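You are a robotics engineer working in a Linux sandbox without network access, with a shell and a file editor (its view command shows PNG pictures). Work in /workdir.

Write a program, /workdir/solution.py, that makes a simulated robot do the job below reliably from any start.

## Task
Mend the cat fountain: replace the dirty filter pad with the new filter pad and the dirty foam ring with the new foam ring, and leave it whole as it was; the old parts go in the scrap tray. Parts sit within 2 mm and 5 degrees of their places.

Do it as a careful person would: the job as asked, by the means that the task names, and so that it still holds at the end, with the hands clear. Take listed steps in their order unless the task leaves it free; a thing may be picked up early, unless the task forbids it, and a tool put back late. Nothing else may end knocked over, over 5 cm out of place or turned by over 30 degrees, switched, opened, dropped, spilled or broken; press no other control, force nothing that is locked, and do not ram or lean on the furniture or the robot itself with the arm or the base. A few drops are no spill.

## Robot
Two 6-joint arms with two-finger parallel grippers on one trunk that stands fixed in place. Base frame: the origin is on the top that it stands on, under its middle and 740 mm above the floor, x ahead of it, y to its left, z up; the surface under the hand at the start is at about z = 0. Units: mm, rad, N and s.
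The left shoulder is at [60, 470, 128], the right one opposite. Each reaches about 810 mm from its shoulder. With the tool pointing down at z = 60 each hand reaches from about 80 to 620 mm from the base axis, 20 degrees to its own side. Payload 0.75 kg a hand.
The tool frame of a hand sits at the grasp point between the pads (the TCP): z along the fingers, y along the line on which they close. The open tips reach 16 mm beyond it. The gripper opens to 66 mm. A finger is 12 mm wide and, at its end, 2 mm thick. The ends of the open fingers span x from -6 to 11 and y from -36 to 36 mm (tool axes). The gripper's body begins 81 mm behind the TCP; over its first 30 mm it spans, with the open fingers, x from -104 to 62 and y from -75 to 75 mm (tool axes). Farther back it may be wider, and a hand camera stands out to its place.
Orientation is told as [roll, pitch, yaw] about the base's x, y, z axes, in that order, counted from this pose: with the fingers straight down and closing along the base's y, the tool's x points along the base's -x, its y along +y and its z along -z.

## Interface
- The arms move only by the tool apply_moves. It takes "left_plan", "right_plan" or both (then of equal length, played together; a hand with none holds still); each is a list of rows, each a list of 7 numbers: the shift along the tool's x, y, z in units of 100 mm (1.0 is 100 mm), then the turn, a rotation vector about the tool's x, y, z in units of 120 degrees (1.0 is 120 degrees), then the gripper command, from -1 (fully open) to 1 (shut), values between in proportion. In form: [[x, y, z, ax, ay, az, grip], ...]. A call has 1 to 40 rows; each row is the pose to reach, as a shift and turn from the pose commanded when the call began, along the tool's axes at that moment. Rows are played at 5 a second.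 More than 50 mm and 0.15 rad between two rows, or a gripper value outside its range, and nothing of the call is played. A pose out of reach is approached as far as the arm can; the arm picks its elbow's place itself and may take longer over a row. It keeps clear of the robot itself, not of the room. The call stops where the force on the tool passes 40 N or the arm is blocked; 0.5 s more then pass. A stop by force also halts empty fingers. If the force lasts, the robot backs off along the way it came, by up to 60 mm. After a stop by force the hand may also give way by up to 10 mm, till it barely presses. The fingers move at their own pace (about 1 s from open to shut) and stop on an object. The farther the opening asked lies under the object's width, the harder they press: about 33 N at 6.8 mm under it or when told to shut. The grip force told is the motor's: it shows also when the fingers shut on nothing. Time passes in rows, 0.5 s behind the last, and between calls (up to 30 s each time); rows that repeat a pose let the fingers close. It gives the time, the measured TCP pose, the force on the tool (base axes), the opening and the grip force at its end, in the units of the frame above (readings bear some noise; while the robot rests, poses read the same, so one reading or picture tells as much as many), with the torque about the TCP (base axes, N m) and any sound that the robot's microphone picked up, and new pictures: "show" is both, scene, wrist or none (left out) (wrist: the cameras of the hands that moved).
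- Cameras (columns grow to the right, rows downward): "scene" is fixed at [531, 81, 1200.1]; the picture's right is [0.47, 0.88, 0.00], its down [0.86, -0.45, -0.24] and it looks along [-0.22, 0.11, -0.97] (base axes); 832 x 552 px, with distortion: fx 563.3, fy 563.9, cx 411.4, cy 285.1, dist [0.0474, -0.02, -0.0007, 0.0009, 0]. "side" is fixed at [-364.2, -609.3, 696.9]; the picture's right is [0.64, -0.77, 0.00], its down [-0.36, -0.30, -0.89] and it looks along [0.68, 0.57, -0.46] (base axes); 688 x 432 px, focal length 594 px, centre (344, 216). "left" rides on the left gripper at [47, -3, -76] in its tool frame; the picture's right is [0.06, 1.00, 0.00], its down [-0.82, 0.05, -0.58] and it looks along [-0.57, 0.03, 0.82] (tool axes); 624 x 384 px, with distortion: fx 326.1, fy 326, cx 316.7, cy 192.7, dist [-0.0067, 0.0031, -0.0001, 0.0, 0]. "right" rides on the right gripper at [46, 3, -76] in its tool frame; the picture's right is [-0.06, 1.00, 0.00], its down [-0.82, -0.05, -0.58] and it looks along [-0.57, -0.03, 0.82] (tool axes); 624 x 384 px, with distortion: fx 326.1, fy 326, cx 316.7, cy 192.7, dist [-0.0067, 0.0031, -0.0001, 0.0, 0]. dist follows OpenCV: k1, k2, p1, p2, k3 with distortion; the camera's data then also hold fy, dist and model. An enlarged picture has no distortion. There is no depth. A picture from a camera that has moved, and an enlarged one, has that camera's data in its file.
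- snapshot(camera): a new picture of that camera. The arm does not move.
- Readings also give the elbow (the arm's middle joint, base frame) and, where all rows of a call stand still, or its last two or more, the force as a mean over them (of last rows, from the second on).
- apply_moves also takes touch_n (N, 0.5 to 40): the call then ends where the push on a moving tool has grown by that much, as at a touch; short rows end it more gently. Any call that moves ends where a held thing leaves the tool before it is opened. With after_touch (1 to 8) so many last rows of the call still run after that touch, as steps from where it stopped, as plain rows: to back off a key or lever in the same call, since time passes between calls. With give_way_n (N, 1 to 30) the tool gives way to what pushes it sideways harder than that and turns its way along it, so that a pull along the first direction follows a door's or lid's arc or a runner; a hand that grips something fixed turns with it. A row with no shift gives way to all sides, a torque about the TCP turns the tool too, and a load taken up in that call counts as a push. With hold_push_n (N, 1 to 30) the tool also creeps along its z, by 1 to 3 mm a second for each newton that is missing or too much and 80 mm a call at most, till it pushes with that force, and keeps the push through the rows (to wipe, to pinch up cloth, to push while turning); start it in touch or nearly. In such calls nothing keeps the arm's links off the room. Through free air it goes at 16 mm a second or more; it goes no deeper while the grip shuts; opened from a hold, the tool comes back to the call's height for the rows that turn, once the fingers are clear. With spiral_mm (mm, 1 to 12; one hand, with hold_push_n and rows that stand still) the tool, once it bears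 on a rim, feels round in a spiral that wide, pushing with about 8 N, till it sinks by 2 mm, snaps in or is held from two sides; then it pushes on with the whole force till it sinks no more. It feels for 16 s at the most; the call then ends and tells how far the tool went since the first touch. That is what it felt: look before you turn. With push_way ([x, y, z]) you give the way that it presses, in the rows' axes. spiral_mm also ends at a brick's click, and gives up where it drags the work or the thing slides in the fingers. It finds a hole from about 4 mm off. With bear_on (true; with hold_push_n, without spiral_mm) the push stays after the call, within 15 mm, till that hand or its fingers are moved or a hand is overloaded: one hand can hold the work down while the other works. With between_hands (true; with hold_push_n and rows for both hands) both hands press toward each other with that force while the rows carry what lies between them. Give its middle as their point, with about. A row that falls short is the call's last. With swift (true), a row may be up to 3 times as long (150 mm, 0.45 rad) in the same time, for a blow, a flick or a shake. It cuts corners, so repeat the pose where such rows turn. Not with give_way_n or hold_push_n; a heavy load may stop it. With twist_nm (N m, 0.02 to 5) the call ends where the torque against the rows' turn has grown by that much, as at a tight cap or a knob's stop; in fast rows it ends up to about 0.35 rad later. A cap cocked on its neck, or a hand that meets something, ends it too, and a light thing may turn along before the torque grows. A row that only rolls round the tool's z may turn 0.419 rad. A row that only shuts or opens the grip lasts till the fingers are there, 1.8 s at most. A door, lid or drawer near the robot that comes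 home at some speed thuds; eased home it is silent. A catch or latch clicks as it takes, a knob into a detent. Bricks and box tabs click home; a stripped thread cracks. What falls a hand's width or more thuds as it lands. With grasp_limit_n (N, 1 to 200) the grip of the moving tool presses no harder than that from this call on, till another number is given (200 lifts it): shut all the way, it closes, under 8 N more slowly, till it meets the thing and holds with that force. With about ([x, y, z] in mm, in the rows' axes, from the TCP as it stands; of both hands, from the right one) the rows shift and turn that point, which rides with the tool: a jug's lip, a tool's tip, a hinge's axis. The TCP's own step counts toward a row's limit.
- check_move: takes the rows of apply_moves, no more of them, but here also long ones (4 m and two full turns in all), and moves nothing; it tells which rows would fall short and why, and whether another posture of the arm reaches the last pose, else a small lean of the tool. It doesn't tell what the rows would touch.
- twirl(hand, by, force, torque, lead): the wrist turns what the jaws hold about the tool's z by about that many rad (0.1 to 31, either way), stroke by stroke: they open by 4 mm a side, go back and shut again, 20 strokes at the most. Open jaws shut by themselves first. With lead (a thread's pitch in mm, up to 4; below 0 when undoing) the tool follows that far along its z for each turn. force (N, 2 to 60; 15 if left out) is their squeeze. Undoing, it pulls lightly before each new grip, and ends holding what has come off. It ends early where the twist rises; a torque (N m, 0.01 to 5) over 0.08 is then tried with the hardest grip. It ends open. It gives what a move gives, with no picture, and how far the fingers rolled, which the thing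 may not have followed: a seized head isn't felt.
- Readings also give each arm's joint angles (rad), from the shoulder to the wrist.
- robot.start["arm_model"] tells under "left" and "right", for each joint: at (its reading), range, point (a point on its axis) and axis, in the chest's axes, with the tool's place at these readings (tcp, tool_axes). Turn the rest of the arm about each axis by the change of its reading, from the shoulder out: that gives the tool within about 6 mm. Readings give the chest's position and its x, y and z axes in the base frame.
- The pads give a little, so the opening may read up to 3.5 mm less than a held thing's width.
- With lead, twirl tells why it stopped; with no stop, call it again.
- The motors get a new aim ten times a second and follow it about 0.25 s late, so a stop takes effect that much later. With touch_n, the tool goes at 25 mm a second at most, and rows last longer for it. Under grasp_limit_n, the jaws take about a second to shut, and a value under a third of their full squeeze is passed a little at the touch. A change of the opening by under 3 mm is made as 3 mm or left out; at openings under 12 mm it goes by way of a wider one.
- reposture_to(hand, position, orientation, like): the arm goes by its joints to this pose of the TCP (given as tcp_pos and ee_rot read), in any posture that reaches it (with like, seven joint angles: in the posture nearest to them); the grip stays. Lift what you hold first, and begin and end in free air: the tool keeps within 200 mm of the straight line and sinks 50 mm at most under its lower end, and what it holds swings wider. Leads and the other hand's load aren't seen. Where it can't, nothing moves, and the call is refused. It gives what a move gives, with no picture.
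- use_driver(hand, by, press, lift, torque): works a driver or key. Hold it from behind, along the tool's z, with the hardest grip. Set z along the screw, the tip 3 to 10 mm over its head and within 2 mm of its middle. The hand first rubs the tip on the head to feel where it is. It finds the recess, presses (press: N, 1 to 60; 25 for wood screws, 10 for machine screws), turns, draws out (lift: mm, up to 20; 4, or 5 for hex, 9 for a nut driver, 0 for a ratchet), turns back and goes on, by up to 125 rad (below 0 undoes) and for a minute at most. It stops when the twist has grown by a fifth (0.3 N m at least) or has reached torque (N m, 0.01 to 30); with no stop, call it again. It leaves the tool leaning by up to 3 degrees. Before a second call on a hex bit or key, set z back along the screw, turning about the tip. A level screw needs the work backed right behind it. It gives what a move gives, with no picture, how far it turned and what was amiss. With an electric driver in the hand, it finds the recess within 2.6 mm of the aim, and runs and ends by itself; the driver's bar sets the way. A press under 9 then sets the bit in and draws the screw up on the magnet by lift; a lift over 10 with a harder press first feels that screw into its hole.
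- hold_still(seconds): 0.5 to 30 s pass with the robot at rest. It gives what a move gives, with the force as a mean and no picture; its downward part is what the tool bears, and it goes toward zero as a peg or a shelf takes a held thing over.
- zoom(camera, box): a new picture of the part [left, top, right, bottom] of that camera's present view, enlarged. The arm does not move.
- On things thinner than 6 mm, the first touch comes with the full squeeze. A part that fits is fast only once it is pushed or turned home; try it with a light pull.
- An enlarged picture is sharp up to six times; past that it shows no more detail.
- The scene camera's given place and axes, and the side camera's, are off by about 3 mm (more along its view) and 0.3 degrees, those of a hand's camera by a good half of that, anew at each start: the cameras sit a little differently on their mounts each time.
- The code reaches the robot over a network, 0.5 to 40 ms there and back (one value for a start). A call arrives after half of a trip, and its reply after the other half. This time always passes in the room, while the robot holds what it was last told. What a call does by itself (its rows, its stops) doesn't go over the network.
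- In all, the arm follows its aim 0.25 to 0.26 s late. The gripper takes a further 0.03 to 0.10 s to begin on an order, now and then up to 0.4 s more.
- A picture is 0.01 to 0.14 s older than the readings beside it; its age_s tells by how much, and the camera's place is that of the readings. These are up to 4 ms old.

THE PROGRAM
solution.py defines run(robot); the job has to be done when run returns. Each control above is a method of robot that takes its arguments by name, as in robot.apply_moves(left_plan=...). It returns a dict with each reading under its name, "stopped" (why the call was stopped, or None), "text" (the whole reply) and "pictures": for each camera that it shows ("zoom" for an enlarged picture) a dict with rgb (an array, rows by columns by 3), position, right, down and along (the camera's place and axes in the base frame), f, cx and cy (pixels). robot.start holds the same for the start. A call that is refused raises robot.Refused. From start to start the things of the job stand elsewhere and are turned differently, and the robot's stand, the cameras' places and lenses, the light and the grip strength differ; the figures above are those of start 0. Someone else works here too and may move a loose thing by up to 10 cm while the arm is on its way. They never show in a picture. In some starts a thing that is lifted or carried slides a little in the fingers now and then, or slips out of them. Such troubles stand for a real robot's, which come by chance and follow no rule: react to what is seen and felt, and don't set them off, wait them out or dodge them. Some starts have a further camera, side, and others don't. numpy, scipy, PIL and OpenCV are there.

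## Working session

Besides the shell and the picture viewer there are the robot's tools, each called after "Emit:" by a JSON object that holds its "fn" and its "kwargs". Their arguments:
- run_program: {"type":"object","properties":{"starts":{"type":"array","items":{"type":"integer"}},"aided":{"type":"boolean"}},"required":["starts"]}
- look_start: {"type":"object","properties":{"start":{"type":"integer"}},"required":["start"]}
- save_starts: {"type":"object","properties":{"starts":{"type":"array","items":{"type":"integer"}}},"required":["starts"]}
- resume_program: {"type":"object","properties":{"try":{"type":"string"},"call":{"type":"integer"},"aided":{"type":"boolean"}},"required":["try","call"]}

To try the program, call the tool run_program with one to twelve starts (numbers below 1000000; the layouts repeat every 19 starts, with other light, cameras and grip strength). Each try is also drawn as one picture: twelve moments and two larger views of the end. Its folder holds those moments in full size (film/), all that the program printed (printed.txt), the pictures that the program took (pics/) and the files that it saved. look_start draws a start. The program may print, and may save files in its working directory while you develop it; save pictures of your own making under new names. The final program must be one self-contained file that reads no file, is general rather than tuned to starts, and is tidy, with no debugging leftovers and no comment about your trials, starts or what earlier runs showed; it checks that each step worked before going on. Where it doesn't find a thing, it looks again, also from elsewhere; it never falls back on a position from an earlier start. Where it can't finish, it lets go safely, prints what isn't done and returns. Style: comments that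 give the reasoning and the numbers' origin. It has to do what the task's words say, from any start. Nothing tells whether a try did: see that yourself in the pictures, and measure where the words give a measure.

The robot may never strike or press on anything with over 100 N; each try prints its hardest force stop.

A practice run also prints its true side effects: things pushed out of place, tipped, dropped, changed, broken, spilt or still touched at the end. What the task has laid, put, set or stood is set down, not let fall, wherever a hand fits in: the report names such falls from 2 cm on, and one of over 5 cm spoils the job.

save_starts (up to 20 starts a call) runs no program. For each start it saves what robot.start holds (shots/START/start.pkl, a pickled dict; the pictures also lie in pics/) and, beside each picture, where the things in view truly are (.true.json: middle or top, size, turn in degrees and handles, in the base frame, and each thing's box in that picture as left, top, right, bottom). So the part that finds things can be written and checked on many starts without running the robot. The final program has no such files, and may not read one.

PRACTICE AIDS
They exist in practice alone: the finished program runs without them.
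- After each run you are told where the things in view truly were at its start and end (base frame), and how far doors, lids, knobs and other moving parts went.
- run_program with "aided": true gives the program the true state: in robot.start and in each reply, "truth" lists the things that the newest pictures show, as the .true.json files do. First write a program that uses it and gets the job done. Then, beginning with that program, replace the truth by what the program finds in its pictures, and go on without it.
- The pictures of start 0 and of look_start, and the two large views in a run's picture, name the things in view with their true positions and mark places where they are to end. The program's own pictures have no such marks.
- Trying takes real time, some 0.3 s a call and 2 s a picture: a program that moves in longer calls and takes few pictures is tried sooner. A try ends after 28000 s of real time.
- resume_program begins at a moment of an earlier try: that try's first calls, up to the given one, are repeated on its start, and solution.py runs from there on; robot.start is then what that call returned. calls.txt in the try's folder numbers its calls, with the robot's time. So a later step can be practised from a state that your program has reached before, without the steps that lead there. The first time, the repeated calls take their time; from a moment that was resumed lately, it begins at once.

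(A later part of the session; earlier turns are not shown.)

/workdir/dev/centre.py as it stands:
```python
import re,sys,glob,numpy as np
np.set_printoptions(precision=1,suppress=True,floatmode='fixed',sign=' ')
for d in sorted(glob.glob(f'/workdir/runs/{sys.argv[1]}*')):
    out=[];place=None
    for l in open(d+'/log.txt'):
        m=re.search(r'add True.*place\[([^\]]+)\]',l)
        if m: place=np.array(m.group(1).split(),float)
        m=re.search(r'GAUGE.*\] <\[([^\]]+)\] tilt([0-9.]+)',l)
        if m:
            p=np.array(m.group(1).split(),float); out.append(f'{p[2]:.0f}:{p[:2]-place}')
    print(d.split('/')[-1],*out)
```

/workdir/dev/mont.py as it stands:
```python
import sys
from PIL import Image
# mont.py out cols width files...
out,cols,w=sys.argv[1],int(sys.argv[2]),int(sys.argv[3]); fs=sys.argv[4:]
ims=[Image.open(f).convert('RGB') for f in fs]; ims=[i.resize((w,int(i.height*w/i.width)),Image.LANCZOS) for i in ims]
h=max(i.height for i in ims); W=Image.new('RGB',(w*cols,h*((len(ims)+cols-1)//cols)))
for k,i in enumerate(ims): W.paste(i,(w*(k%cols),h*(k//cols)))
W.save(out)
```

Emit:
{"fn": "run_program", "kwargs": {"starts": [38,39,40,41,42,43,44,45,46,47,48,49]}}

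```text
start 38: the program ran to its end; ended at 1006 s after 778 calls; force stops 0; side effects: none; picture: runs/041_start38/film.png
truly, at the start (base frame, mm): cat fountain bowl middle [204.0, 158.0, 69.0], turned -117.0 degrees; foam ring middle [455.0, 346.0, 13.0], turned -88.0 degrees; filter pad middle [358.0, 530.0, 11.0], turned -107.0 degrees; steel dome middle [204.0, 158.0, 98.0], turned -117.0 degrees; flower spout middle [204.0, 158.0, 139.0], turned -117.0 degrees; scrap tray top [440.0, -120.0, 4.0], turned -90.0 degrees; leaflet middle [604.0, 230.0, 133.0], turned -90.0 degrees
truly, at the end (base frame, mm): cat fountain bowl middle [204.0, 158.0, 69.0], turned -117.0 degrees; foam ring middle [204.0, 158.0, 30.0], turned -139.0 degrees; filter pad middle [204.0, 158.0, 78.0], turned -177.0 degrees; steel dome middle [204.0, 158.0, 98.0], turned -117.0 degrees; flower spout middle [204.0, 158.0, 139.0], turned -117.0 degrees; dirty filter pad middle [440.0, -160.0, 15.0], turned -167.0 degrees; dirty foam ring middle [437.0, -48.0, 17.0], turned -105.0 degrees; scrap tray top [440.0, -120.0, 4.0], turned -90.0 degrees
The fountain is mended.

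start 39: the program ran to its end; ended at 1080 s after 805 calls; force stops 0; side effects: none; picture: runs/041_start39/film.png
truly, at the start (base frame, mm): cat fountain bowl middle [246.0, 139.0, 69.0], turned -74.0 degrees; foam ring middle [229.0, 302.0, 13.0], turned -84.0 degrees; filter pad middle [264.0, 505.0, 11.0], turned 73.0 degrees; steel dome middle [246.0, 139.0, 98.0], turned -74.0 degrees; flower spout middle [246.0, 139.0, 139.0], turned -74.0 degrees; scrap tray top [440.0, -120.0, 4.0], turned -90.0 degrees; leaflet middle [576.0, 281.0, 133.0], turned -96.0 degrees
truly, at the end (base frame, mm): cat fountain bowl middle [246.0, 139.0, 69.0], turned -74.0 degrees; foam ring middle [246.0, 138.0, 30.0], turned -103.0 degrees; filter pad middle [247.0, 139.0, 78.0], turned -14.0 degrees; steel dome middle [247.0, 139.0, 98.0], turned -75.0 degrees; flower spout middle [247.0, 138.0, 139.0], turned -73.0 degrees; dirty filter pad middle [442.0, -158.0, 15.0], turned -130.0 degrees; dirty foam ring middle [440.0, -54.0, 17.0], turned -68.0 degrees; scrap tray top [440.0, -120.0, 4.0], turned -90.0 degrees
The fountain is mended.

start 40: the program ran to its end; ended at 1068 s after 794 calls; force stops 0; side effects: none; picture: runs/041_start40/film.png
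truly, at the start (base frame, mm): cat fountain bowl middle [187.0, 117.0, 69.0], turned -122.0 degrees; foam ring middle [359.0, 326.0, 13.0], turned -87.0 degrees; filter pad middle [286.0, 514.0, 11.0], turned -10.0 degrees; steel dome middle [187.0, 117.0, 98.0], turned -122.0 degrees; flower spout middle [187.0, 117.0, 139.0], turned -122.0 degrees; scrap tray top [440.0, -120.0, 4.0], turned -90.0 degrees; leaflet middle [589.0, 256.0, 133.0], turned -92.0 degrees
truly, at the end (base frame, mm): cat fountain bowl middle [187.0, 117.0, 69.0], turned -122.0 degrees; foam ring middle [186.0, 117.0, 30.0], turned -132.0 degrees; filter pad middle [186.0, 116.0, 78.0], turned -122.0 degrees; steel dome middle [186.0, 118.0, 98.0], turned -122.0 degrees; flower spout middle [186.0, 117.0, 139.0], turned -121.0 degrees; dirty filter pad middle [440.0, -162.0, 15.0], turned -169.0 degrees; dirty foam ring middle [438.0, -50.0, 17.0], turned -102.0 degrees; scrap tray top [440.0, -120.0, 4.0], turned -90.0 degrees
The fountain is mended.

start 41: the program ran to its end; ended at 986 s after 765 calls; force stops 0; side effects: none; picture: runs/041_start41/film.png
truly, at the start (base frame, mm): cat fountain bowl middle [329.0, 155.0, 69.0], turned -123.0 degrees; foam ring middle [228.0, 360.0, 13.0], turned -32.0 degrees; filter pad middle [340.0, 510.0, 11.0], turned 77.0 degrees; steel dome middle [329.0, 155.0, 98.0], turned -123.0 degrees; flower spout middle [329.0, 155.0, 139.0], turned -123.0 degrees; scrap tray top [440.0, -120.0, 4.0], turned -90.0 degrees; leaflet middle [604.0, 230.0, 133.0], turned -90.0 degrees
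truly, at the end (base frame, mm): cat fountain bowl middle [329.0, 155.0, 69.0], turned -123.0 degrees; filter pad middle [329.0, 156.0, 78.0], turned -3.0 degrees; steel dome middle [329.0, 156.0, 98.0], turned -117.0 degrees; flower spout middle [329.0, 156.0, 139.0], turned -123.0 degrees; dirty filter pad middle [440.0, -158.0, 15.0], turned 171.0 degrees; dirty foam ring middle [445.0, -51.0, 17.0], turned -128.0 degrees; scrap tray top [440.0, -120.0, 4.0], turned -90.0 degrees
The fountain is mended.

start 42: the program ran to its end; ended at 1045 s after 791 calls; force stops 0; side effects: none; picture: runs/041_start42/film.png
truly, at the start (base frame, mm): cat fountain bowl middle [168.0, 213.0, 69.0], turned -168.0 degrees; foam ring middle [321.0, 214.0, 13.0], turned 96.0 degrees; filter pad middle [283.0, 446.0, 11.0], turned -91.0 degrees; steel dome middle [168.0, 213.0, 98.0], turned -168.0 degrees; flower spout middle [168.0, 213.0, 139.0], turned -168.0 degrees; scrap tray top [390.0, -120.0, 4.0], turned -90.0 degrees; leaflet middle [554.0, 230.0, 133.0], turned -90.0 degrees
truly, at the end (base frame, mm): cat fountain bowl middle [168.0, 213.0, 69.0], turned -168.0 degrees; foam ring middle [168.0, 214.0, 30.0], turned 84.0 degrees; filter pad middle [168.0, 213.0, 78.0], turned -169.0 degrees; steel dome middle [168.0, 213.0, 98.0], turned -169.0 degrees; flower spout middle [168.0, 214.0, 139.0], turned -168.0 degrees; dirty filter pad middle [390.0, -161.0, 15.0], turned 150.0 degrees; dirty foam ring middle [387.0, -52.0, 17.0], turned -159.0 degrees; scrap tray top [390.0, -120.0, 4.0], turned -90.0 degrees
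The fountain is mended.

start 43: the program ran to its end; ended at 982 s after 759 calls; force stops 0; side effects: none; picture: runs/041_start43/film.png
truly, at the start (base frame, mm): cat fountain bowl middle [249.0, 202.0, 69.0], turned -130.0 degrees; foam ring middle [427.0, 264.0, 13.0], turned -77.0 degrees; filter pad middle [362.0, 538.0, 11.0], turned -56.0 degrees; steel dome middle [249.0, 202.0, 98.0], turned -130.0 degrees; flower spout middle [249.0, 202.0, 139.0], turned -130.0 degrees; scrap tray top [440.0, -120.0, 4.0], turned -90.0 degrees; leaflet middle [597.0, 242.0, 133.0], turned -92.0 degrees
truly, at the end (base frame, mm): cat fountain bowl middle [249.0, 202.0, 69.0], turned -130.0 degrees; foam ring middle [249.0, 202.0, 30.0], turned -64.0 degrees; filter pad middle [250.0, 202.0, 78.0], turned -131.0 degrees; steel dome middle [249.0, 201.0, 98.0], turned -122.0 degrees; flower spout middle [249.0, 202.0, 139.0], turned -131.0 degrees; dirty filter pad middle [440.0, -159.0, 15.0], turned 168.0 degrees; dirty foam ring middle [436.0, -52.0, 17.0], turned -130.0 degrees; scrap tray top [440.0, -120.0, 4.0], turned -90.0 degrees
The fountain is mended.

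start 44: the program ran to its end; ended at 962 s after 712 calls; force stops 0; side effects: none; picture: runs/041_start44/film.png
truly, at the start (base frame, mm): cat fountain bowl middle [228.0, 254.0, 69.0], turned -104.0 degrees; foam ring middle [393.0, 370.0, 13.0], turned 172.0 degrees; filter pad middle [403.0, 569.0, 11.0], turned 24.0 degrees; steel dome middle [228.0, 254.0, 98.0], turned -104.0 degrees; flower spout middle [228.0, 254.0, 139.0], turned -104.0 degrees; scrap tray top [440.0, -120.0, 4.0], turned -90.0 degrees; leaflet middle [604.0, 230.0, 133.0], turned -90.0 degrees
truly, at the end (base frame, mm): cat fountain bowl middle [228.0, 254.0, 69.0], turned -104.0 degrees; foam ring middle [228.0, 255.0, 30.0], turned 157.0 degrees; filter pad middle [228.0, 254.0, 78.0], turned -44.0 degrees; steel dome middle [229.0, 254.0, 98.0], turned -105.0 degrees; flower spout middle [229.0, 254.0, 139.0], turned -104.0 degrees; dirty filter pad middle [440.0, -161.0, 15.0], turned -167.0 degrees; dirty foam ring middle [442.0, -49.0, 17.0], turned -105.0 degrees; scrap tray top [440.0, -120.0, 4.0], turned -90.0 degrees
The fountain is mended.

start 45: the program ran to its end; ended at 957 s after 713 calls; force stops 0; side effects: none; picture: runs/041_start45/film.png
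truly, at the start (base frame, mm): cat fountain bowl middle [319.0, 123.0, 69.0], turned -95.0 degrees; foam ring middle [400.0, 486.0, 13.0], turned 118.0 degrees; filter pad middle [224.0, 337.0, 11.0], turned -122.0 degrees; steel dome middle [319.0, 123.0, 98.0], turned -95.0 degrees; flower spout middle [319.0, 123.0, 139.0], turned -95.0 degrees; scrap tray top [440.0, -120.0, 4.0], turned -90.0 degrees; leaflet middle [582.0, 256.0, 133.0], turned -95.0 degrees
truly, at the end (base frame, mm): cat fountain bowl middle [319.0, 123.0, 69.0], turned -95.0 degrees; foam ring middle [319.0, 122.0, 30.0], turned 61.0 degrees; filter pad middle [319.0, 122.0, 78.0], turned -155.0 degrees; steel dome middle [318.0, 123.0, 98.0], turned -94.0 degrees; flower spout middle [319.0, 123.0, 139.0], turned -95.0 degrees; dirty filter pad middle [438.0, -160.0, 15.0], turned -157.0 degrees; dirty foam ring middle [437.0, -51.0, 17.0], turned -96.0 degrees; scrap tray top [440.0, -120.0, 4.0], turned -90.0 degrees
The fountain is mended.

start 46: the program ran to its end; ended at 1008 s after 760 calls; force stops 0; side effects: none; picture: runs/041_start46/film.png
truly, at the start (base frame, mm): cat fountain bowl middle [197.0, 166.0, 69.0], turned -74.0 degrees; foam ring middle [367.0, 202.0, 13.0], turned -47.0 degrees; filter pad middle [362.0, 439.0, 11.0], turned -50.0 degrees; steel dome middle [197.0, 166.0, 98.0], turned -74.0 degrees; flower spout middle [197.0, 166.0, 139.0], turned -74.0 degrees; scrap tray top [440.0, -120.0, 4.0], turned -90.0 degrees; leaflet middle [581.0, 261.0, 133.0], turned -89.0 degrees
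truly, at the end (base frame, mm): cat fountain bowl middle [197.0, 166.0, 69.0], turned -74.0 degrees; foam ring middle [197.0, 166.0, 30.0], turned -21.0 degrees; filter pad middle [196.0, 167.0, 78.0], turned -135.0 degrees; steel dome middle [197.0, 167.0, 98.0], turned -74.0 degrees; flower spout middle [197.0, 167.0, 139.0], turned -76.0 degrees; dirty filter pad middle [441.0, -159.0, 15.0], turned -125.0 degrees; dirty foam ring middle [438.0, -57.0, 17.0], turned -63.0 degrees; scrap tray top [440.0, -120.0, 4.0], turned -90.0 degrees
The fountain is mended.

start 47: the program ran to its end; ended at 1059 s after 788 calls; force stops 0; side effects: none; picture: runs/041_start47/film.png
truly, at the start (base frame, mm): cat fountain bowl middle [363.0, 114.0, 69.0], turned -86.0 degrees; foam ring middle [202.0, 250.0, 13.0], turned -95.0 degrees; filter pad middle [241.0, 419.0, 11.0], turned 15.0 degrees; steel dome middle [363.0, 114.0, 98.0], turned -86.0 degrees; flower spout middle [363.0, 114.0, 139.0], turned -86.0 degrees; scrap tray top [440.0, -120.0, 4.0], turned -90.0 degrees; leaflet middle [586.0, 248.0, 133.0], turned -87.0 degrees
truly, at the end (base frame, mm): cat fountain bowl middle [363.0, 114.0, 69.0], turned -86.0 degrees; foam ring middle [363.0, 113.0, 30.0], turned -89.0 degrees; filter pad middle [364.0, 113.0, 78.0], turned -25.0 degrees; steel dome middle [364.0, 113.0, 98.0], turned -85.0 degrees; flower spout middle [363.0, 113.0, 139.0], turned -85.0 degrees; dirty filter pad middle [442.0, -159.0, 15.0], turned -150.0 degrees; dirty foam ring middle [479.0, -55.0, 17.0], turned -88.0 degrees; scrap tray top [440.0, -120.0, 4.0], turned -90.0 degrees
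The fountain is mended.

start 48: the program ran to its end; ended at 1004 s after 749 calls; force stops 0; side effects: none; picture: runs/041_start48/film.png
truly, at the start (base frame, mm): cat fountain bowl middle [183.0, 144.0, 69.0], turned -117.0 degrees; foam ring middle [345.0, 196.0, 13.0], turned 13.0 degrees; filter pad middle [379.0, 436.0, 11.0], turned 136.0 degrees; steel dome middle [183.0, 144.0, 98.0], turned -117.0 degrees; flower spout middle [183.0, 144.0, 139.0], turned -117.0 degrees; scrap tray top [440.0, -120.0, 4.0], turned -90.0 degrees; leaflet middle [604.0, 230.0, 133.0], turned -90.0 degrees
truly, at the end (base frame, mm): cat fountain bowl middle [183.0, 144.0, 69.0], turned -117.0 degrees; foam ring middle [183.0, 144.0, 30.0], turned 45.0 degrees; filter pad middle [184.0, 143.0, 78.0], turned 63.0 degrees; steel dome middle [184.0, 143.0, 98.0], turned -117.0 degrees; flower spout middle [184.0, 143.0, 139.0], turned -117.0 degrees; dirty filter pad middle [440.0, -158.0, 15.0], turned -166.0 degrees; dirty foam ring middle [440.0, -51.0, 17.0], turned -101.0 degrees; scrap tray top [440.0, -120.0, 4.0], turned -90.0 degrees
The fountain is mended.

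start 49: the program ran to its end; ended at 1017 s after 759 calls; force stops 0; side effects: none; picture: runs/041_start49/film.png
truly, at the start (base frame, mm): cat fountain bowl middle [251.0, 158.0, 69.0], turned -73.0 degrees; foam ring middle [412.0, 284.0, 13.0], turned -31.0 degrees; filter pad middle [293.0, 468.0, 11.0], turned 32.0 degrees; steel dome middle [251.0, 158.0, 98.0], turned -73.0 degrees; flower spout middle [251.0, 158.0, 139.0], turned -73.0 degrees; scrap tray top [440.0, -120.0, 4.0], turned -90.0 degrees; leaflet middle [590.0, 307.0, 133.0], turned -86.0 degrees
truly, at the end (base frame, mm): cat fountain bowl middle [251.0, 157.0, 69.0], turned -73.0 degrees; foam ring middle [251.0, 158.0, 30.0], turned -62.0 degrees; filter pad middle [251.0, 158.0, 78.0], turned -13.0 degrees; steel dome middle [252.0, 157.0, 98.0], turned -81.0 degrees; flower spout middle [252.0, 157.0, 139.0], turned -72.0 degrees; dirty filter pad middle [439.0, -160.0, 15.0], turned -130.0 degrees; dirty foam ring middle [439.0, -50.0, 17.0], turned -69.0 degrees; scrap tray top [440.0, -120.0, 4.0], turned -90.0 degrees
The fountain is mended.
```

```bash
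cd /workdir && ls runs/041_start41 runs/041_start41/film && cat runs/041_start41/printed.txt && ls runs/041_start41/pics | wc -l && tail -3 runs/041_start41/calls.txt | cut -c1-200
```

```text
runs/041_start41:
calls.txt
film
film.png
pics
printed.txt
solution.py

runs/041_start41/film:
00_0s.png
01_47s.png
02_99s.png
03_152s.png
04_228s.png
05_344s.png
06_468s.png
07_590s.png
08_711s.png
09_836s.png
10_974s.png
11_986s.png
The fountain is mended.
258
763 985.5 s snapshot
764 985.5 s snapshot
765 985.5 s zoom
```

View /workdir/runs/041_start41/film.png

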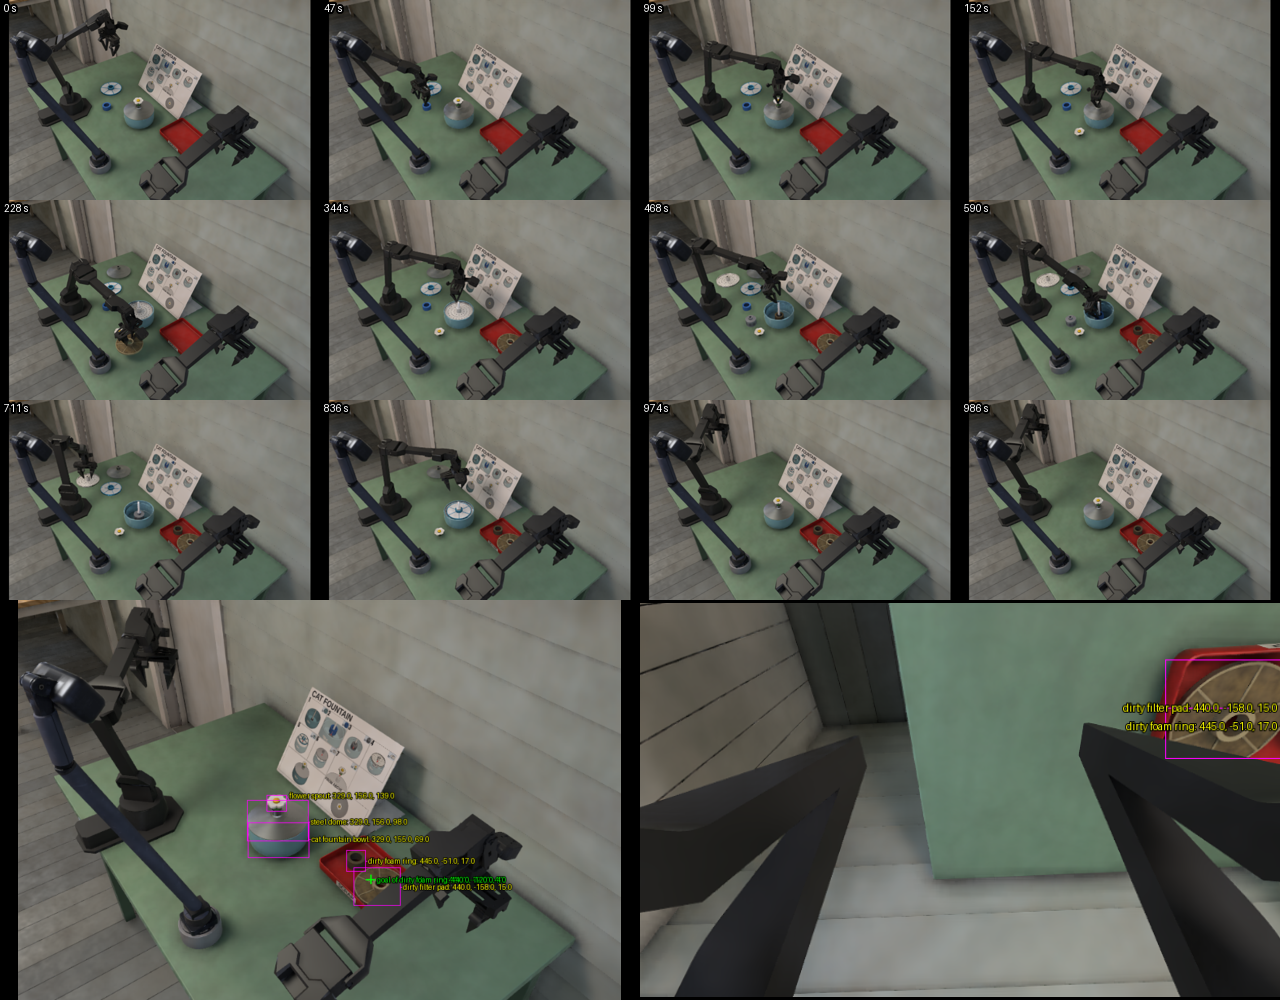

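```bash
cd /workdir && awk '$2>590 && $2<720 && /snapshot/' runs/041_start41/calls.txt | head -20; ls runs/041_start41/pics | grep png | sed -n 70,100p | tr '\n' ' '; cat dev/pic
```

```text
471 592.3 s snapshot
477 602.7 s snapshot
481 609.5 s snapshot
485 614.1 s snapshot
490 618.4 s snapshot
502 633.7 s snapshot
506 638.5 s snapshot
507 638.5 s snapshot
532 670.1 s snapshot
538 679.9 s snapshot
542 686.7 s snapshot
546 695.2 s snapshot
551 699.7 s snapshot
563 715.5 s snapshot
411_left.png 415_scene.png 416_left.png 427_left.png 431_left.png 435_left.png 469_left.png 481_left.png 485_scene.png 486_left.png 513_left.png 519_left.png 523_left.png 527_left.png 532_left.png 545_left.png 549_scene.png 550_left.png 575_left.png 582_left.png 586_left.png 590_left.png 595_left.png 608_left.png 612_scene.png 613_left.png 629_left.png 635_left.png 639_left.png 644_left.png 649_left.png #!/usr/bin/env python3
# pic run call [call...] : the pictures of these snapshot calls (nearest at or after) as /tmp/m.png
import sys,glob,subprocess
run=glob.glob(f'/workdir/runs/{sys.argv[1]}*')[0]
calls=[int(l.split()[0]) for l in open(run+'/calls.txt') if l.split()[-1] in('snapshot','zoom')]
files=[f for f in sorted(glob.glob(run+'/pics/*.png'),key=lambda f:int(f.split('/')[-1].split('_')[0])) if not f.split('/')[-1].startswith('000')]
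calls=calls[len(calls)-len(files):]
sel=[files[next(i for i,c in enumerate(calls) if c>=int(a))] for a in sys.argv[2:]]
subprocess.run(['python3','/workdir/dev/mont.py','/tmp/m.png',str(min(3,len(sel))),'620',*sel])
```

```bash
cd /workdir && for d in runs/028* runs/040*; do echo -n "$(basename $d): "; awk '/ (park|install) steel dome/{on=1} / (park|install|scrap) (dirty|flower|filter holder|new|pump)/{on=0} on&&/true\[/&&/(grip pinch|= True)/{ if (match($0,/yaw-?[0-9.]+$/)) printf "%s%s ", ($0~/grip pinch/?"g":"s"), substr($0,RSTART+3,RLENGTH-5)} END{print ""}' $d/log.txt; done | cut -c1-200
```

```text
028_start19: s-117 s-117 g-117 g-79 s-79 s-79 s-79 g-80 g-118 g-118 s-118 s-118 
028_start20: s-74 s-74 g-74 g-36 s-37 s-37 s-37 g-37 g-74 g-75 s-75 s-75 
028_start21: s-122 s-122 g-122 g-167 s-167 s-167 s-167 g-167 g-137 g-137 s-137 s-137 
028_start22: s-123 s-123 g-123 g-153 s-153 s-153 s-153 g-152 g-122 g-122 s-122 s-122 
028_start23: s-168 s-168 g-168 g-59 s-59 s-59 s-59 g-59 g-168 g-169 s-169 s-169 
028_start24: s-130 s-130 g-130 g-161 s-161 s-161 s-161 g-161 g-121 g-121 s-121 s-121 
028_start25: s-104 s-104 g-104 g-149 s-149 s-149 s-149 g-149 g-105 g-105 s-105 s-105 
028_start26: s-95 s-95 g-94 g-123 s-124 s-124 s-124 g-123 g-92 g-91 s-91 s-91 
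028_start27: s-74 s-74 g-75 g21 s21 s21 s21 g21 g-75 g-75 s-75 s-75 
028_start28: s-86 s-86 g-86 g-127 s-126 s-126 s-126 g-126 g-86 g-85 s-85 s-85 
028_start29: s-117 s-117 g-117 s-92 s-92 s-92 s-92 g-92 g-10 s-10 s-10 s-10 g-10 g-129 g-129 s-129 s-129 
028_start37: s-102 s-102 g-102 g-70 s-70 s-70 s-70 g-70 g-102 g-102 s-102 s-102 
040_start20: s-74 s-74 g-74 g-36 s-36 s-36 s-36 g-37 g-74 g-74 s-74 s-74 
040_start21: s-122 s-122 s-122 s-122 s-122 g-122 g-152 s-152 s-152 s-152 g-152 g-122 g-122 s-122 s-122 
040_start22: s-123 s-123 g-123 g-153 s-152 s-152 s-152 g-148 g-117 g-117 s-117 s-117 
040_start23: s-168 s-168 g-168 s-66 s-66 s-66 g-66 g-175 g-175 s-175 s-175 
040_start24: s-130 s-130 g-130 g-170 s-170 s-170 s-170 g-170 g-130 g-130 s-130 s-130 
040_start25: s-104 s-104 g-104 g-148 s-148 s-148 s-148 g-148 g-105 g-104 s-104 s-104 
040_start26: s-95 s-95 g-95 s-120 s-120 s-120 s-120 s-120 s-120 g-119 g-91 g-91 s-91 s-91 
040_start27: s-74 s-74 g-74 g18 s19 s19 s19 g19 s3 s-74 s3 s3 g3 g-53 g-53 s-53 s-53 
```

```bash
cd /workdir && for d in runs/028_start21 runs/028_start24; do echo "$(basename $d): "; awk '/ (park|install) steel dome/{on=1} / (park|install|scrap) (dirty|flower|filter holder|new|pump)/{on=0} on&&/(grip pinch|= True|lift|let_go|lower|search|thread)/' $d/log.txt | sed -E 's/^ *([0-9]+) +[0-9.]+ +[0-9]+s/\1/; s/  */ /g; s/\[ /[/g; s/ \]/]/g' | cut -c1-130 | head -36; done
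```

```text
028_start21: 
106 search v029 [<[189.7 114.4 -0.01] tilt0.2 yaw27.9> share0.91 n248] d [0.21 -0.47 -0.01]
106 search v029 [<[189.58 114.67 74.01] tilt0.0 yaw27.9> share0.91 n209] d [-0. -0.03 0.01]
106 = True <[189.58 114.69 74.] tilt0.0 yaw27.9> true[187. 117. 98.] foot74.0 tilt0 yaw-122.0
111 search v030 [<[190.06 114.67 -0.12] tilt0.2 yaw27.9> share0.87 n206] d [0.48 -0.03 -0.12]
111 search v030 [<[189.8 114.72 73.94] tilt0.1 yaw27.9> share0.89 n167] d [0.12 -0.02 -0.06]
111 = True <[189.71 114.74 74.] tilt0.0 yaw27.9> true[187. 117. 98.] foot74.0 tilt0 yaw-122.0
112 lower left <H[190.57 112.39 123.] lean0.0 yaw-70> [0. 0. 1.]
121 lift left steel dome -1.22
123 search v031 [<[190.75 115.5 147.18] tilt0.6 yaw27.9> share0.98 n123] d [0.05 -0.14 -0.33]
123 = grip pinch[-0.84 -0.01 -1.08] axis[0.3 -0.28 -57.29] true[188. 117. 172.] foot146.0 tilt1 yaw-122.0
128 search v033 [<[15.27 215.58 57.78] tilt0.3 yaw-2.2> share0.94 n116] d [-0.01 0.45 -2.]
128 = grip pinch[-0.23 -0.01 0.92] axis[0.54 -0.18 -57.29] true[13. 218. 82.] foot57.0 tilt0 yaw-167.0
128 lower left <H[14.63 212.67 47.9] lean0.6 yaw-100>
137 let_go left <[15. 215. 0.] tilt0.0 yaw-2.2> 45
140 search v034 [<[14.82 214.27 -0.69] tilt0.1 yaw-2.2> share0.93 n181] d [-0.18 -0.73 -0.69]
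140 = True <[14.87 214.71 0.] tilt0.0 yaw-2.2> true[12. 217. 24.] foot0.0 tilt0 yaw-167.0
634 search v106 [<[14.14 214.39 0.] tilt0.1 yaw-2.2> share0.92 n216] d [-0.27 0.05 0.]
634 = True <[14.3 214.37 0.] tilt0.0 yaw-2.2> true[12. 217. 24.] foot0.0 tilt0 yaw-167.0
639 search v107 [<[14.32 214.38 -0.03] tilt0.1 yaw-2.2> share0.94 n179] d [0.02 0.01 -0.03]
639 = True <[14.29 214.38 0.] tilt0.0 yaw-2.2> true[12. 217. 24.] foot0.0 tilt0 yaw-167.0
644 lower left <H[13.85 211.91 49.] lean0.0 yaw-100> [0. 0. 1.]
652 lift left steel dome -1.75
654 search v108 [<[15.41 213.8 23.4] tilt0.1 yaw-2.2> share0.96 n120] d [-0.02 -0.36 -0.07]
654 = grip pinch[-0.89 0.05 -1.01] axis[0.53 -0.16 -57.29] true[13. 216. 47.] foot23.0 tilt0 yaw-167.0
654 thread steel dome
659 search v110 [<[189.66 114.27 146.44] tilt0.6 yaw27.4> share0.97 n120] d [-0.03 -0.09 -0.02]
659 = grip pinch[-0.92 0.02 -0.99] axis[0.6 -0.12 -57.29] true[187. 116. 171.] foot145.0 tilt1 yaw-137.0
659 lower left <H[189.88 113.18 162.99] lean0.6 yaw-70>
666 lower left <H[189.88 113.18 132.99] lean0.6 yaw-70>
673 lower left <H[189.88 113.18 119.99] lean0.6 yaw-70>
677 search v111 [<[189.28 114.81 73.98] tilt0.1 yaw28.0> share0.93 n115] d [0.09 -0.03 0.03]
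677 = grip pinch[-0.92 0.07 -1.02] axis[0.67 -0.15 -57.29] true[186. 117. 98.] foot74.0 tilt0 yaw-137.0
677 let_go left <[189.31 114.74 74.] tilt0.0 yaw27.9> 51.00
683 search v112 [<[189.14 114.64 0.16] tilt0.2 yaw27.9> share0.88 n226] d [-0.18 -0.1 0.16]
683 search v112 [<[189.2 114.86 74.] tilt0.1 yaw27.9> share0.90 n192] d [0.04 -0.03 0.]
683 = True <[189.2 114.89 74.] tilt0.0 yaw27.9> true[186. 117. 98.] foot74.0 tilt0 yaw-137.0
028_start24: 
104 search v029 [<[256.91 205.02 -0.44] tilt0.2 yaw19.8> share0.88 n233] d [-0.4 -0.39 -0.44]
104 search v029 [<[257.17 205.21 73.71] tilt0.1 yaw19.8> share0.90 n200] d [0.02 -0.07 -0.29]
104 = True <[257.21 205.23 74.] tilt0.0 yaw19.8> true[249. 202. 98.] foot74.0 tilt0 yaw-130.0
109 search v030 [<[257.29 205.13 0.42] tilt0.2 yaw19.8> share0.86 n200] d [0.14 -0.16 0.42]
109 search v030 [<[257.52 205. 73.68] tilt0.0 yaw19.8> share0.89 n164] d [0.11 -0.09 -0.32]
109 = True <[257.51 205.01 74.] tilt0.0 yaw19.8> true[249. 202. 98.] foot74.0 tilt0 yaw-130.0
112 lower left <H[259.01 203. 123.] lean0.0 yaw-53> [0. 0. 1.]
121 lift left steel dome -0.93
123 search v031 [<[257.16 204.91 148.83] tilt0.6 yaw19.9> share0.94 n115] d [0.28 -0.29 -0.09]
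123 = grip pinch[-0.01 0.04 -1.39] axis[0.47 -0.13 -57.29] true[249. 201. 173.] foot148.0 tilt1 yaw-130.0
128 search v033 [<[44.47 204.96 58.95] tilt1.4 yaw-20.0> share0.93 n111] d [-0.12 -0.69 -0.86]
128 = grip pinch[0.44 0.13 -0.51] axis[2.08 0.11 -57.26] true[36. 204. 84.] foot57.0 tilt1 yaw-161.0
128 lower left <H[44.68 201.8 46.38] lean2.1 yaw-93>
137 let_go left <[45. 205. 0.] tilt0.0 yaw-20.2> 45
140 search v034 [<[44.47 204.83 -0.7] tilt0.1 yaw-20.2> share0.96 n186] d [-0.53 -0.17 -0.7]
140 = True <[44.6 205. 0.] tilt0.0 yaw-20.2> true[36. 204. 24.] foot0.0 tilt0 yaw-161.0
698 search v118 [<[44.79 204.16 0.04] tilt0.2 yaw-20.2> share0.92 n209] d [0.45 -0.31 0.04]
698 = True <[44.52 204.36 0.] tilt0.0 yaw-20.2> true[36. 204. 24.] foot0.0 tilt0 yaw-161.0
703 search v119 [<[44.54 204.26 0.13] tilt0.1 yaw-20.2> share0.97 n183] d [0.02 -0.1 0.13]
703 = True <[44.54 204.35 0.] tilt0.0 yaw-20.2> true[36. 204. 24.] foot0.0 tilt0 yaw-161.0
704 lower left <H[44.4 201.85 49.] lean0.0 yaw-93> [0. 0. 1.]
712 lift left steel dome -1.63
714 search v120 [<[43.58 205.85 23.08] tilt0.3 yaw-20.3> share0.95 n114] d [0.15 0.09 -0.04]
714 = grip pinch[-0.64 0.06 -1.82] axis[0.45 0.22 -57.29] true[35. 205. 47.] foot22.0 tilt0 yaw-161.0
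714 thread steel dome
719 search v122 [<[258.67 206.71 148.4] tilt0.3 yaw19.9> share0.98 n118] d [0.08 -0.1 -0.01]
719 = grip pinch[-0.66 0.07 -1.81] axis[0.59 0.23 -57.29] true[250. 203. 172.] foot147.0 tilt0 yaw-121.0
719 lower left <H[259.37 203.65 162.17] lean0.6 yaw-53>
726 lower left <H[259.37 203.65 132.17] lean0.6 yaw-53>
732 lower left <H[259.37 203.65 119.17] lean0.6 yaw-53>
737 search v123 [<[258.78 205.02 73.9] tilt0.1 yaw19.7> share0.81 n97] d [-0. 0.04 0.1]
737 = grip pinch[-0.73 0.11 -1.91] axis[0.45 0.25 -57.29] true[250. 202. 98.] foot74.0 tilt0 yaw-121.0
737 let_go left <[258.31 205.23 74.] tilt0.0 yaw19.8> 51.00
743 search v124 [<[256.87 203.6 1.84] tilt0.2 yaw19.8> share0.81 n205] d [-1.44 -1.63 1.84]
743 search v124 [<[257.7 203.99 74.02] tilt0.1 yaw19.8> share0.92 n194] d [-0. -0.02 0.02]
743 = True <[257.7 204.04 74.] tilt0.0 yaw19.8> true[249. 201. 98.] foot74.0 tilt0 yaw-121.0
```

```bash
cd /workdir && dev/pic 041_start41 471 477 481 502 506 532 2>&1 | tail -2; ls runs/041_start41/pics | grep png | wc -l; grep -c -E "snapshot|zoom" runs/041_start41/calls.txt
```

```text
129
125
```

View /tmp/m.png

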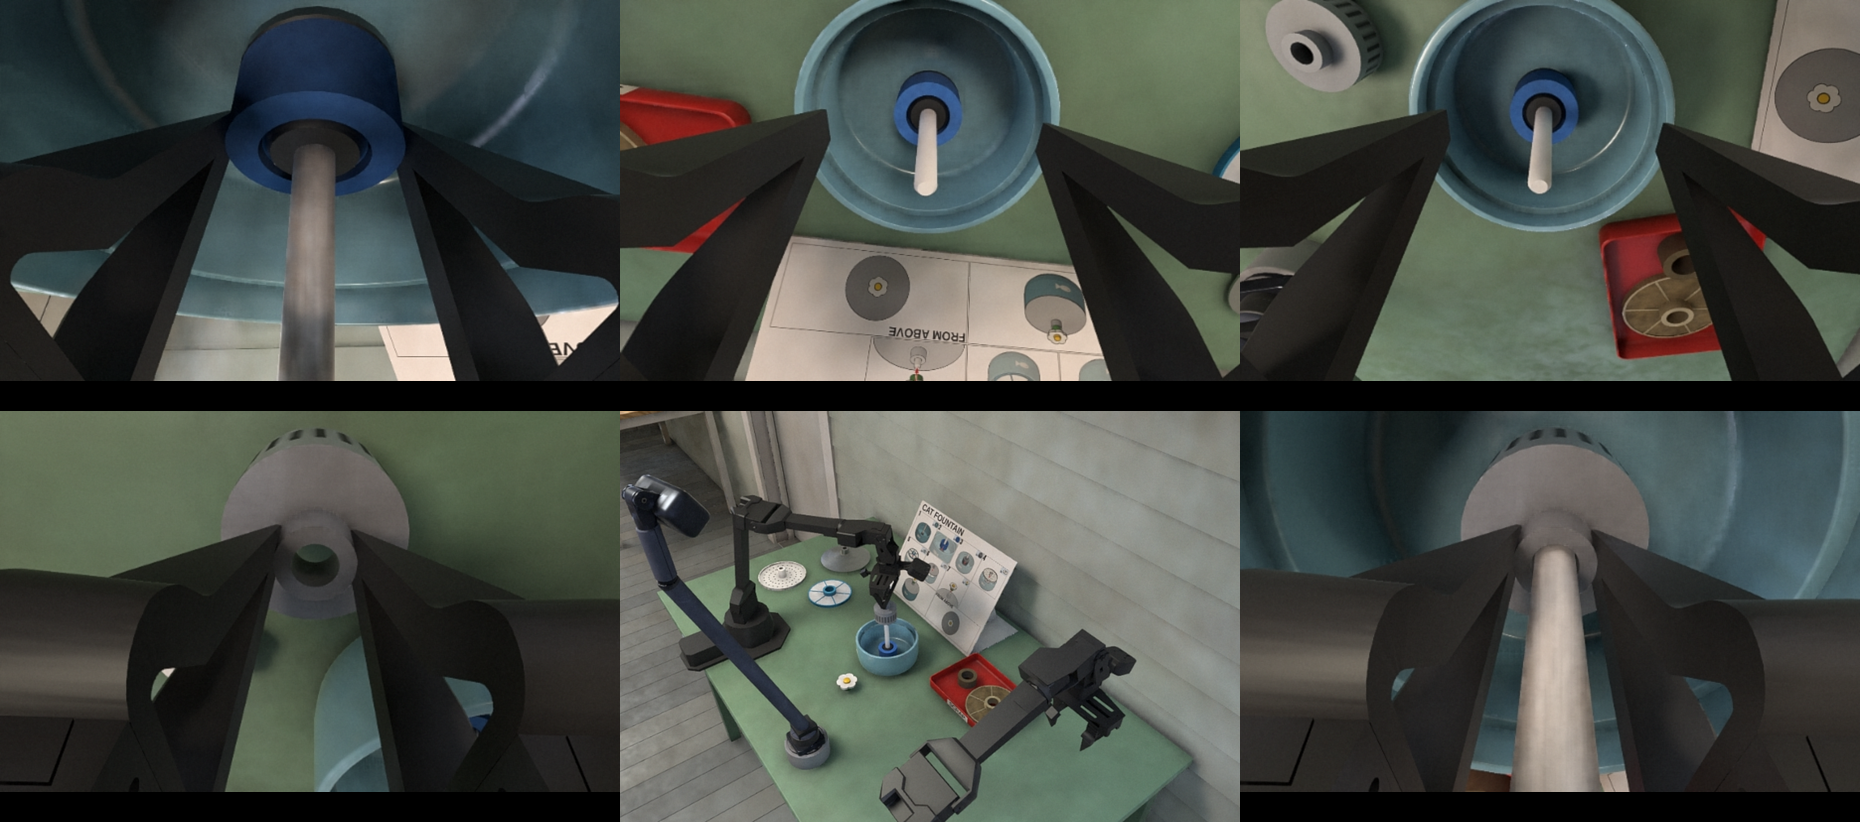

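```bash
cd /workdir && python3 dev/mont.py /tmp/d.png 2 624 runs/028_start21/v/v029.png runs/028_start21/v/v031.png runs/028_start21/v/v033.png runs/028_start21/v/v106.png
```

```text
(no output)
```

View /tmp/d.png

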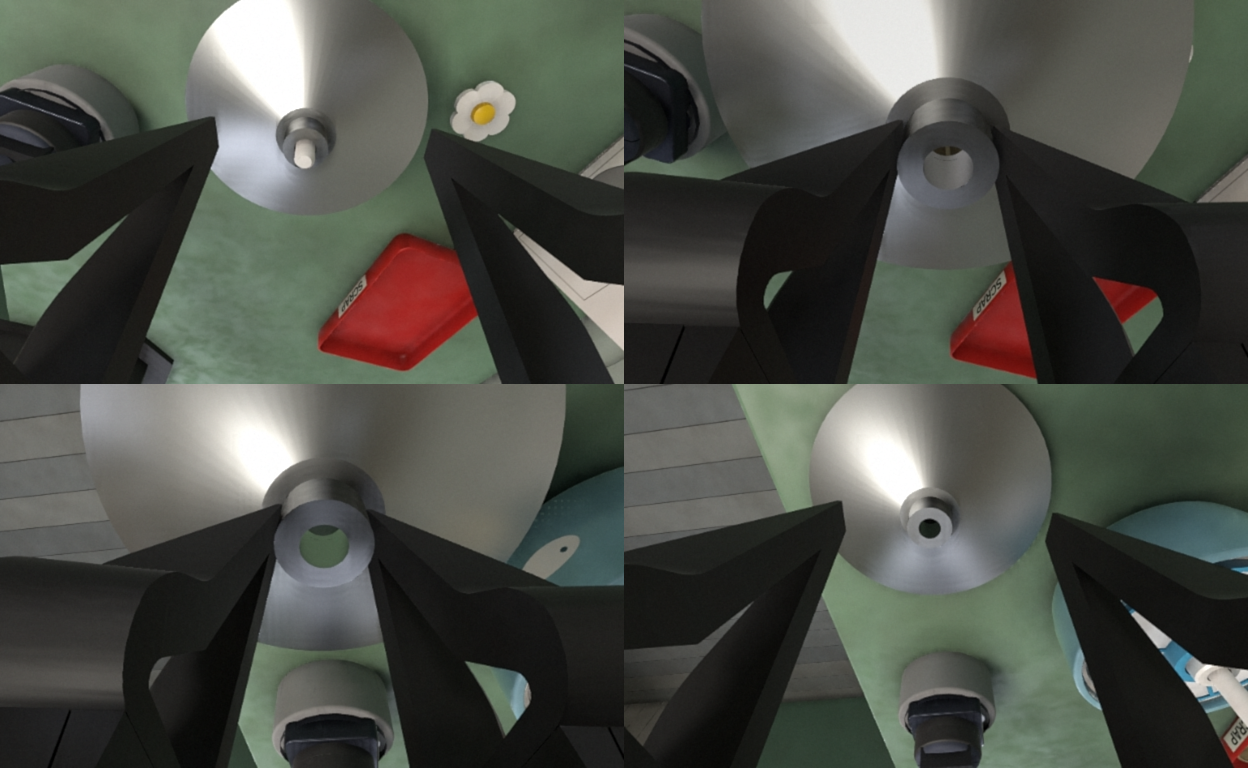

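```bash
cd /workdir && python3 dev/centre.py 028; python3 dev/centre.py 040
```

```text
028_start19 17:[-1.1  0.5] 12:[ 0.0  0.3] 64:[-0.2 -0.2] 68:[ 0.0 -0.2] 74:[ 0.0  0.0] 122:[ 0.1 -0.1]
028_start20 16:[-0.9  0.5] 11:[-0.2 -0.1] 64:[-0.1  0.5] 67:[ 0.0 -0.7] 74:[-0.0  0.0] 121:[ 0.1 -0.6]
028_start21 16:[-1.0  0.6] 11:[ 0.1  0.0] 64:[ 0.1  0.1] 68:[-0.2 -0.1] 74:[ 0.0 -0.0] 122:[-0.3 -0.1]
028_start22 17:[-0.0 -0.8] 12:[-0.1  0.0] 64:[ 0.1 -0.1] 67:[-0.0 -0.7] 74:[-0.0 -0.0] 122:[ 0.1 -0.2]
028_start23 16:[-0.8 -0.6] 11:[ 0.1  0.6] 64:[ 0.3  0.2] 67:[ 0.7 -0.2] 74:[ 0.1 -0.1] 122:[ 0.0 -0.1]
028_start24 16:[-0.4 -0.8] 11:[ 1.1  0.4] 64:[ 0.0 -0.3] 68:[ 0.3  0.6] 74:[-0.0 -0.1] 122:[ 0.6 -0.1]
028_start25 17:[-0.4 -0.0] 12:[-0.5  0.6] 64:[-0.4  0.2] 67:[ 0.4  0.7] 74:[-0.0  0.0] 122:[-0.2  0.1]
028_start26 16:[-0.9  0.5] 12:[-0.7  0.3] 64:[ 0.5  0.8] 68:[ 0.6  0.3] 74:[ 0.0  0.0] 122:[-0.6 -0.3]
028_start27 17:[-1.1  0.2] 11:[-0.6 -0.4] 64:[ 0.3  0.2] 67:[ 0.9 -0.0] 74:[ 0.0 -0.0] 122:[ 0.3 -0.1]
028_start28 16:[-0.9  0.1] 12:[-0.9  0.5] 64:[ 0.1 -0.1] 68:[-2.0 -0.8] 68:[-1.9 -0.7] 67:[ 0.4 -0.3] 74:[-0.0  0.0] 122:[-0.3  0.3]
028_start29 16:[-0.9 -0.3] 11:[-0.1 -0.0] 64:[-0.1 -0.5] 68:[ 0.5 -0.5] 74:[ 0.0 -0.1] 122:[-0.3 -0.5]
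028_start37 16:[-0.6  0.3] 11:[ 0.1 -0.2] 64:[ 0.1 -0.1] 67:[-0.0  0.2] 74:[ 0.0 -0.0] 122:[-0.3  0.1]
040_start20 1:[ -62.8 -164.3] 1:[ -62.8 -164.3] 12:[ 0.1  1.0] 11:[ 0.2  0.8] 12:[ 0.1  1.0] 11:[ 0.1  0.8] -0:[ -3.9 -19.5] 16:[-0.7  1.6] 16:[-0.8  1.6] 16:[-0.8  1.6] 16:[-0.8  1.6] 16:[-1.1  2.1] 16:[-0.8  1.6] 17:[-0.5 -0.4] 12:[ 0.2  0.2] 64:[-0.2  0.0] 68:[-0.2  0.2] 74:[ 0.0  0.0] 122:[ 0.2 -0.8]
040_start21 74:[ 0.4  0.3] 74:[ 0.3  0.3] 64:[ 0.6  0.2] 64:[ 0.6  0.2] 64:[ 0.6  0.2] 64:[ 0.6  0.2] 17:[-0.7 -0.5] 11:[ 0.0 -0.0] 64:[-0.2 -0.1] 68:[-0.4 -0.1] 74:[-0.1  0.0] 122:[ 0.5 -0.2]
040_start22 16:[-1.1  0.8] 16:[-1.3  0.7] 16:[-1.0  0.8] 16:[-1.2  0.7] 16:[-1.3  0.7] 16:[-1.3  0.6] 16:[-0.1 -0.5] 11:[-0.5 -0.8] 64:[ 0.2  0.2] 0:[ 41.3 -52.6] 0:[ 41.3 -52.6] 68:[ 0.4 -0.2] 74:[-0.0 -0.0] 122:[ 0.4 -0.4]
040_start23 -1:[ 110.7  401.0] -2:[ 110.8  401.0] 12:[-0.7 -1.0] 12:[-0.8 -1.0] 12:[-0.8 -1.0] 12:[-0.8 -1.0] 43:[-5.0 -0.2] 16:[-0.5 -0.7] 11:[-0.5 -0.6] -0:[-22.9 -76.9] -0:[-22.9 -76.8] -0:[-22.9 -76.8] -0:[-22.9 -76.9] -0:[-22.9 -76.8] -0:[-22.9 -76.9] 64:[ 0.3 -0.3] 1:[-2.0  0.7] 1:[-2.0  0.7] 68:[ 0.4  0.3] 74:[-0.0 -0.0] 122:[ 0.1  0.7]
040_start24 68:[ 0.0  0.1] 68:[ 0.0  0.1] 73:[-2.9  2.8] 11:[-0.7  0.2] 11:[-0.8  0.2] 11:[-0.5  0.0] 11:[-0.7  0.1] 11:[-0.8  0.2] 11:[-0.7  0.2] 16:[-0.3  0.0] 11:[ 1.1  0.3] 64:[-0.0  0.1] 67:[ 0.5 -0.0] 74:[-0.0  0.1] 122:[-0.3 -0.2]
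040_start25 1:[ -54.0 -238.0] 1:[ -54.0 -238.0] 15:[  72.5 -180.3] 16:[  72.3 -180.1] 10:[  75.5 -176.9] -8:[  72.6 -185.4] -10:[  72.8 -185.7] 10:[  75.4 -177.1] 7:[  75.7 -174.8] 16:[  84.9 -186.3] 17:[  84.4 -186.5] 13:[  71.2 -177.8] 16:[  84.9 -186.3] 17:[  84.4 -186.5] 14:[  84.7 -169.7] 15:[  86.1 -186.8] 16:[  85.7 -186.6] -1:[  76.8 -189.5] -0:[  77.2 -188.6] 20:[  69.3 -189.9] 15:[  73.5 -164.8] 15:[  73.5 -165.0] 14:[ 242.8 -106.0] 14:[ 242.8 -105.8] 11:[ 243.3 -106.4] 13:[ 243.7 -106.2] 11:[ 243.7 -106.2] 13:[ 243.7 -106.2] 9:[ 243.4 -107.0] 8:[ 243.6 -106.4] 9:[ 244.4 -106.9] 10:[ 244.3 -107.1] 14:[ 243.2 -106.2] 13:[ 243.6 -106.2] 14:[ 242.8 -106.1] 14:[ 242.8 -106.0] 14:[ 243.3 -105.8] 13:[ 243.6 -106.2] 14:[ 242.9 -105.9] 14:[ 243.3 -105.8] 9:[ 247.3 -106.3] 8:[ 247.2 -106.8] 5:[ 254.6 -125.7] 5:[ 254.5 -125.6] 13:[ 261.5 -103.7] 11:[ 262.8 -107.9] 20:[254.5 -96.6] 19:[254.8 -96.3] 10:[ 241.7 -104.3] 9:[ 244.4 -107.1] 7:[ 245.6 -106.4] 13:[ 254.0 -116.3] 13:[ 253.7 -115.6] 10:[ 238.8 -127.0] 19:[ 253.4 -121.0] 27:[ 257.4 -116.6] 27:[ 257.5 -116.6] 27:[ 257.3 -116.5] 27:[ 257.4 -116.6] 16:[ 268.1 -106.2] 65:[ 250.6 -129.8] 65:[ 250.5 -129.7] 37:[235.6 -84.2] 36:[235.7 -84.5] 36:[ 266.5 -101.9] 37:[ 266.7 -101.4] 36:[ 266.7 -101.7] 9:[ 193.8 -102.9] 9:[ 193.8 -102.9] 16:[193.9 -89.4] 17:[193.6 -89.5] 17:[193.5 -89.4] 17:[193.3 -89.7] 17:[193.5 -89.4] 17:[193.3 -89.7] 6:[ 218.3 -128.8] 6:[ 218.1 -128.9] 14:[ 225.6 -107.9] 12:[ 227.0 -107.6] 7:[196.4 -87.4] 7:[195.8 -87.7] 11:[196.0 -87.0] 8:[195.3 -88.8] 26:[ 217.7 -104.4] 26:[ 217.5 -104.9] 28:[222.8 -92.7] 28:[222.8 -92.8] 14:[203.6 -90.3] 13:[203.6 -90.3] 3:[ 203.7 -292.1] 3:[ 203.7 -292.1] -1:[ 207.5 -419.2] 17:[-0.5  0.5] 12:[ 0.1 -0.2] 64:[ 0.3 -0.4] 68:[ 0.0 -0.1] 74:[-0.0 -0.0] 122:[-0.8  0.7]
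040_start26 -0:[-199.1   55.4] -0:[-199.1   55.4] 1:[ -93.3 -121.1] 1:[ -93.3 -121.1] -0:[  57.2  494.4] -0:[  57.2  494.4] -0:[  57.2  494.4] -0:[  57.2  494.4] -0:[  57.2  494.4] -0:[  57.2  494.4] 12:[-0.2  0.3] 12:[-0.2 -0.0] 12:[-0.2 -0.0] 12:[-0.2 -0.0] 8:[-0.9 -4.9] 12:[-0.3 -1.2] 12:[-0.0 -0.0] 12:[-0.2 -0.0] 12:[-0.1 -0.1] 12:[-0.2 -0.0] 12:[-0.3  0.3] 12:[-0.2 -0.0] 12:[-0.2  0.2] 12:[-0.2 -0.1] 12:[-0.1  0.1] 12:[-0.2  0.0] 12:[-0.1  0.2] 12:[-0.2 -0.0] 12:[-0.0 -0.0] 12:[-0.1 -0.0] 18:[ 13.5   6.4] 84:[ 69.8 -80.0] 119:[ 105.8   17.9] 119:[ 105.7   17.9] 111:[-36.8 -47.0] 111:[-36.7 -46.9] 31:[  2.4 -45.0] 2:[  86.8 -193.9] 2:[  86.9 -193.9] -4:[ 122.1 -282.7] -4:[ 122.2 -282.7] 16:[-0.7  0.3] 11:[ 1.2 -0.2] 64:[-0.2  0.0] 68:[-0.6 -0.5] -0:[-0.2  0.9] -1:[-0.2  0.8] -1:[-0.2  0.8] -1:[-0.2  0.8] 74:[-0.0  0.0] 122:[-0.2  0.3]
040_start27 -0:[-168.2   -3.7] -0:[-168.2   -3.7] -0:[-168.2   -3.7] -0:[-168.2   -3.7] -0:[-168.2   -3.7] -0:[-168.2   -3.7] 11:[ 161.9   58.0] 15:[ 159.6   57.1] 17:[-0.7 -0.4] 11:[ 0.1 -0.2] 64:[ 0.8  0.3] 68:[ 0.4  0.6] -1:[  12.5 -120.1] -0:[  12.5 -120.1] 74:[ 0.0 -0.0] 122:[-0.2  0.5]
```

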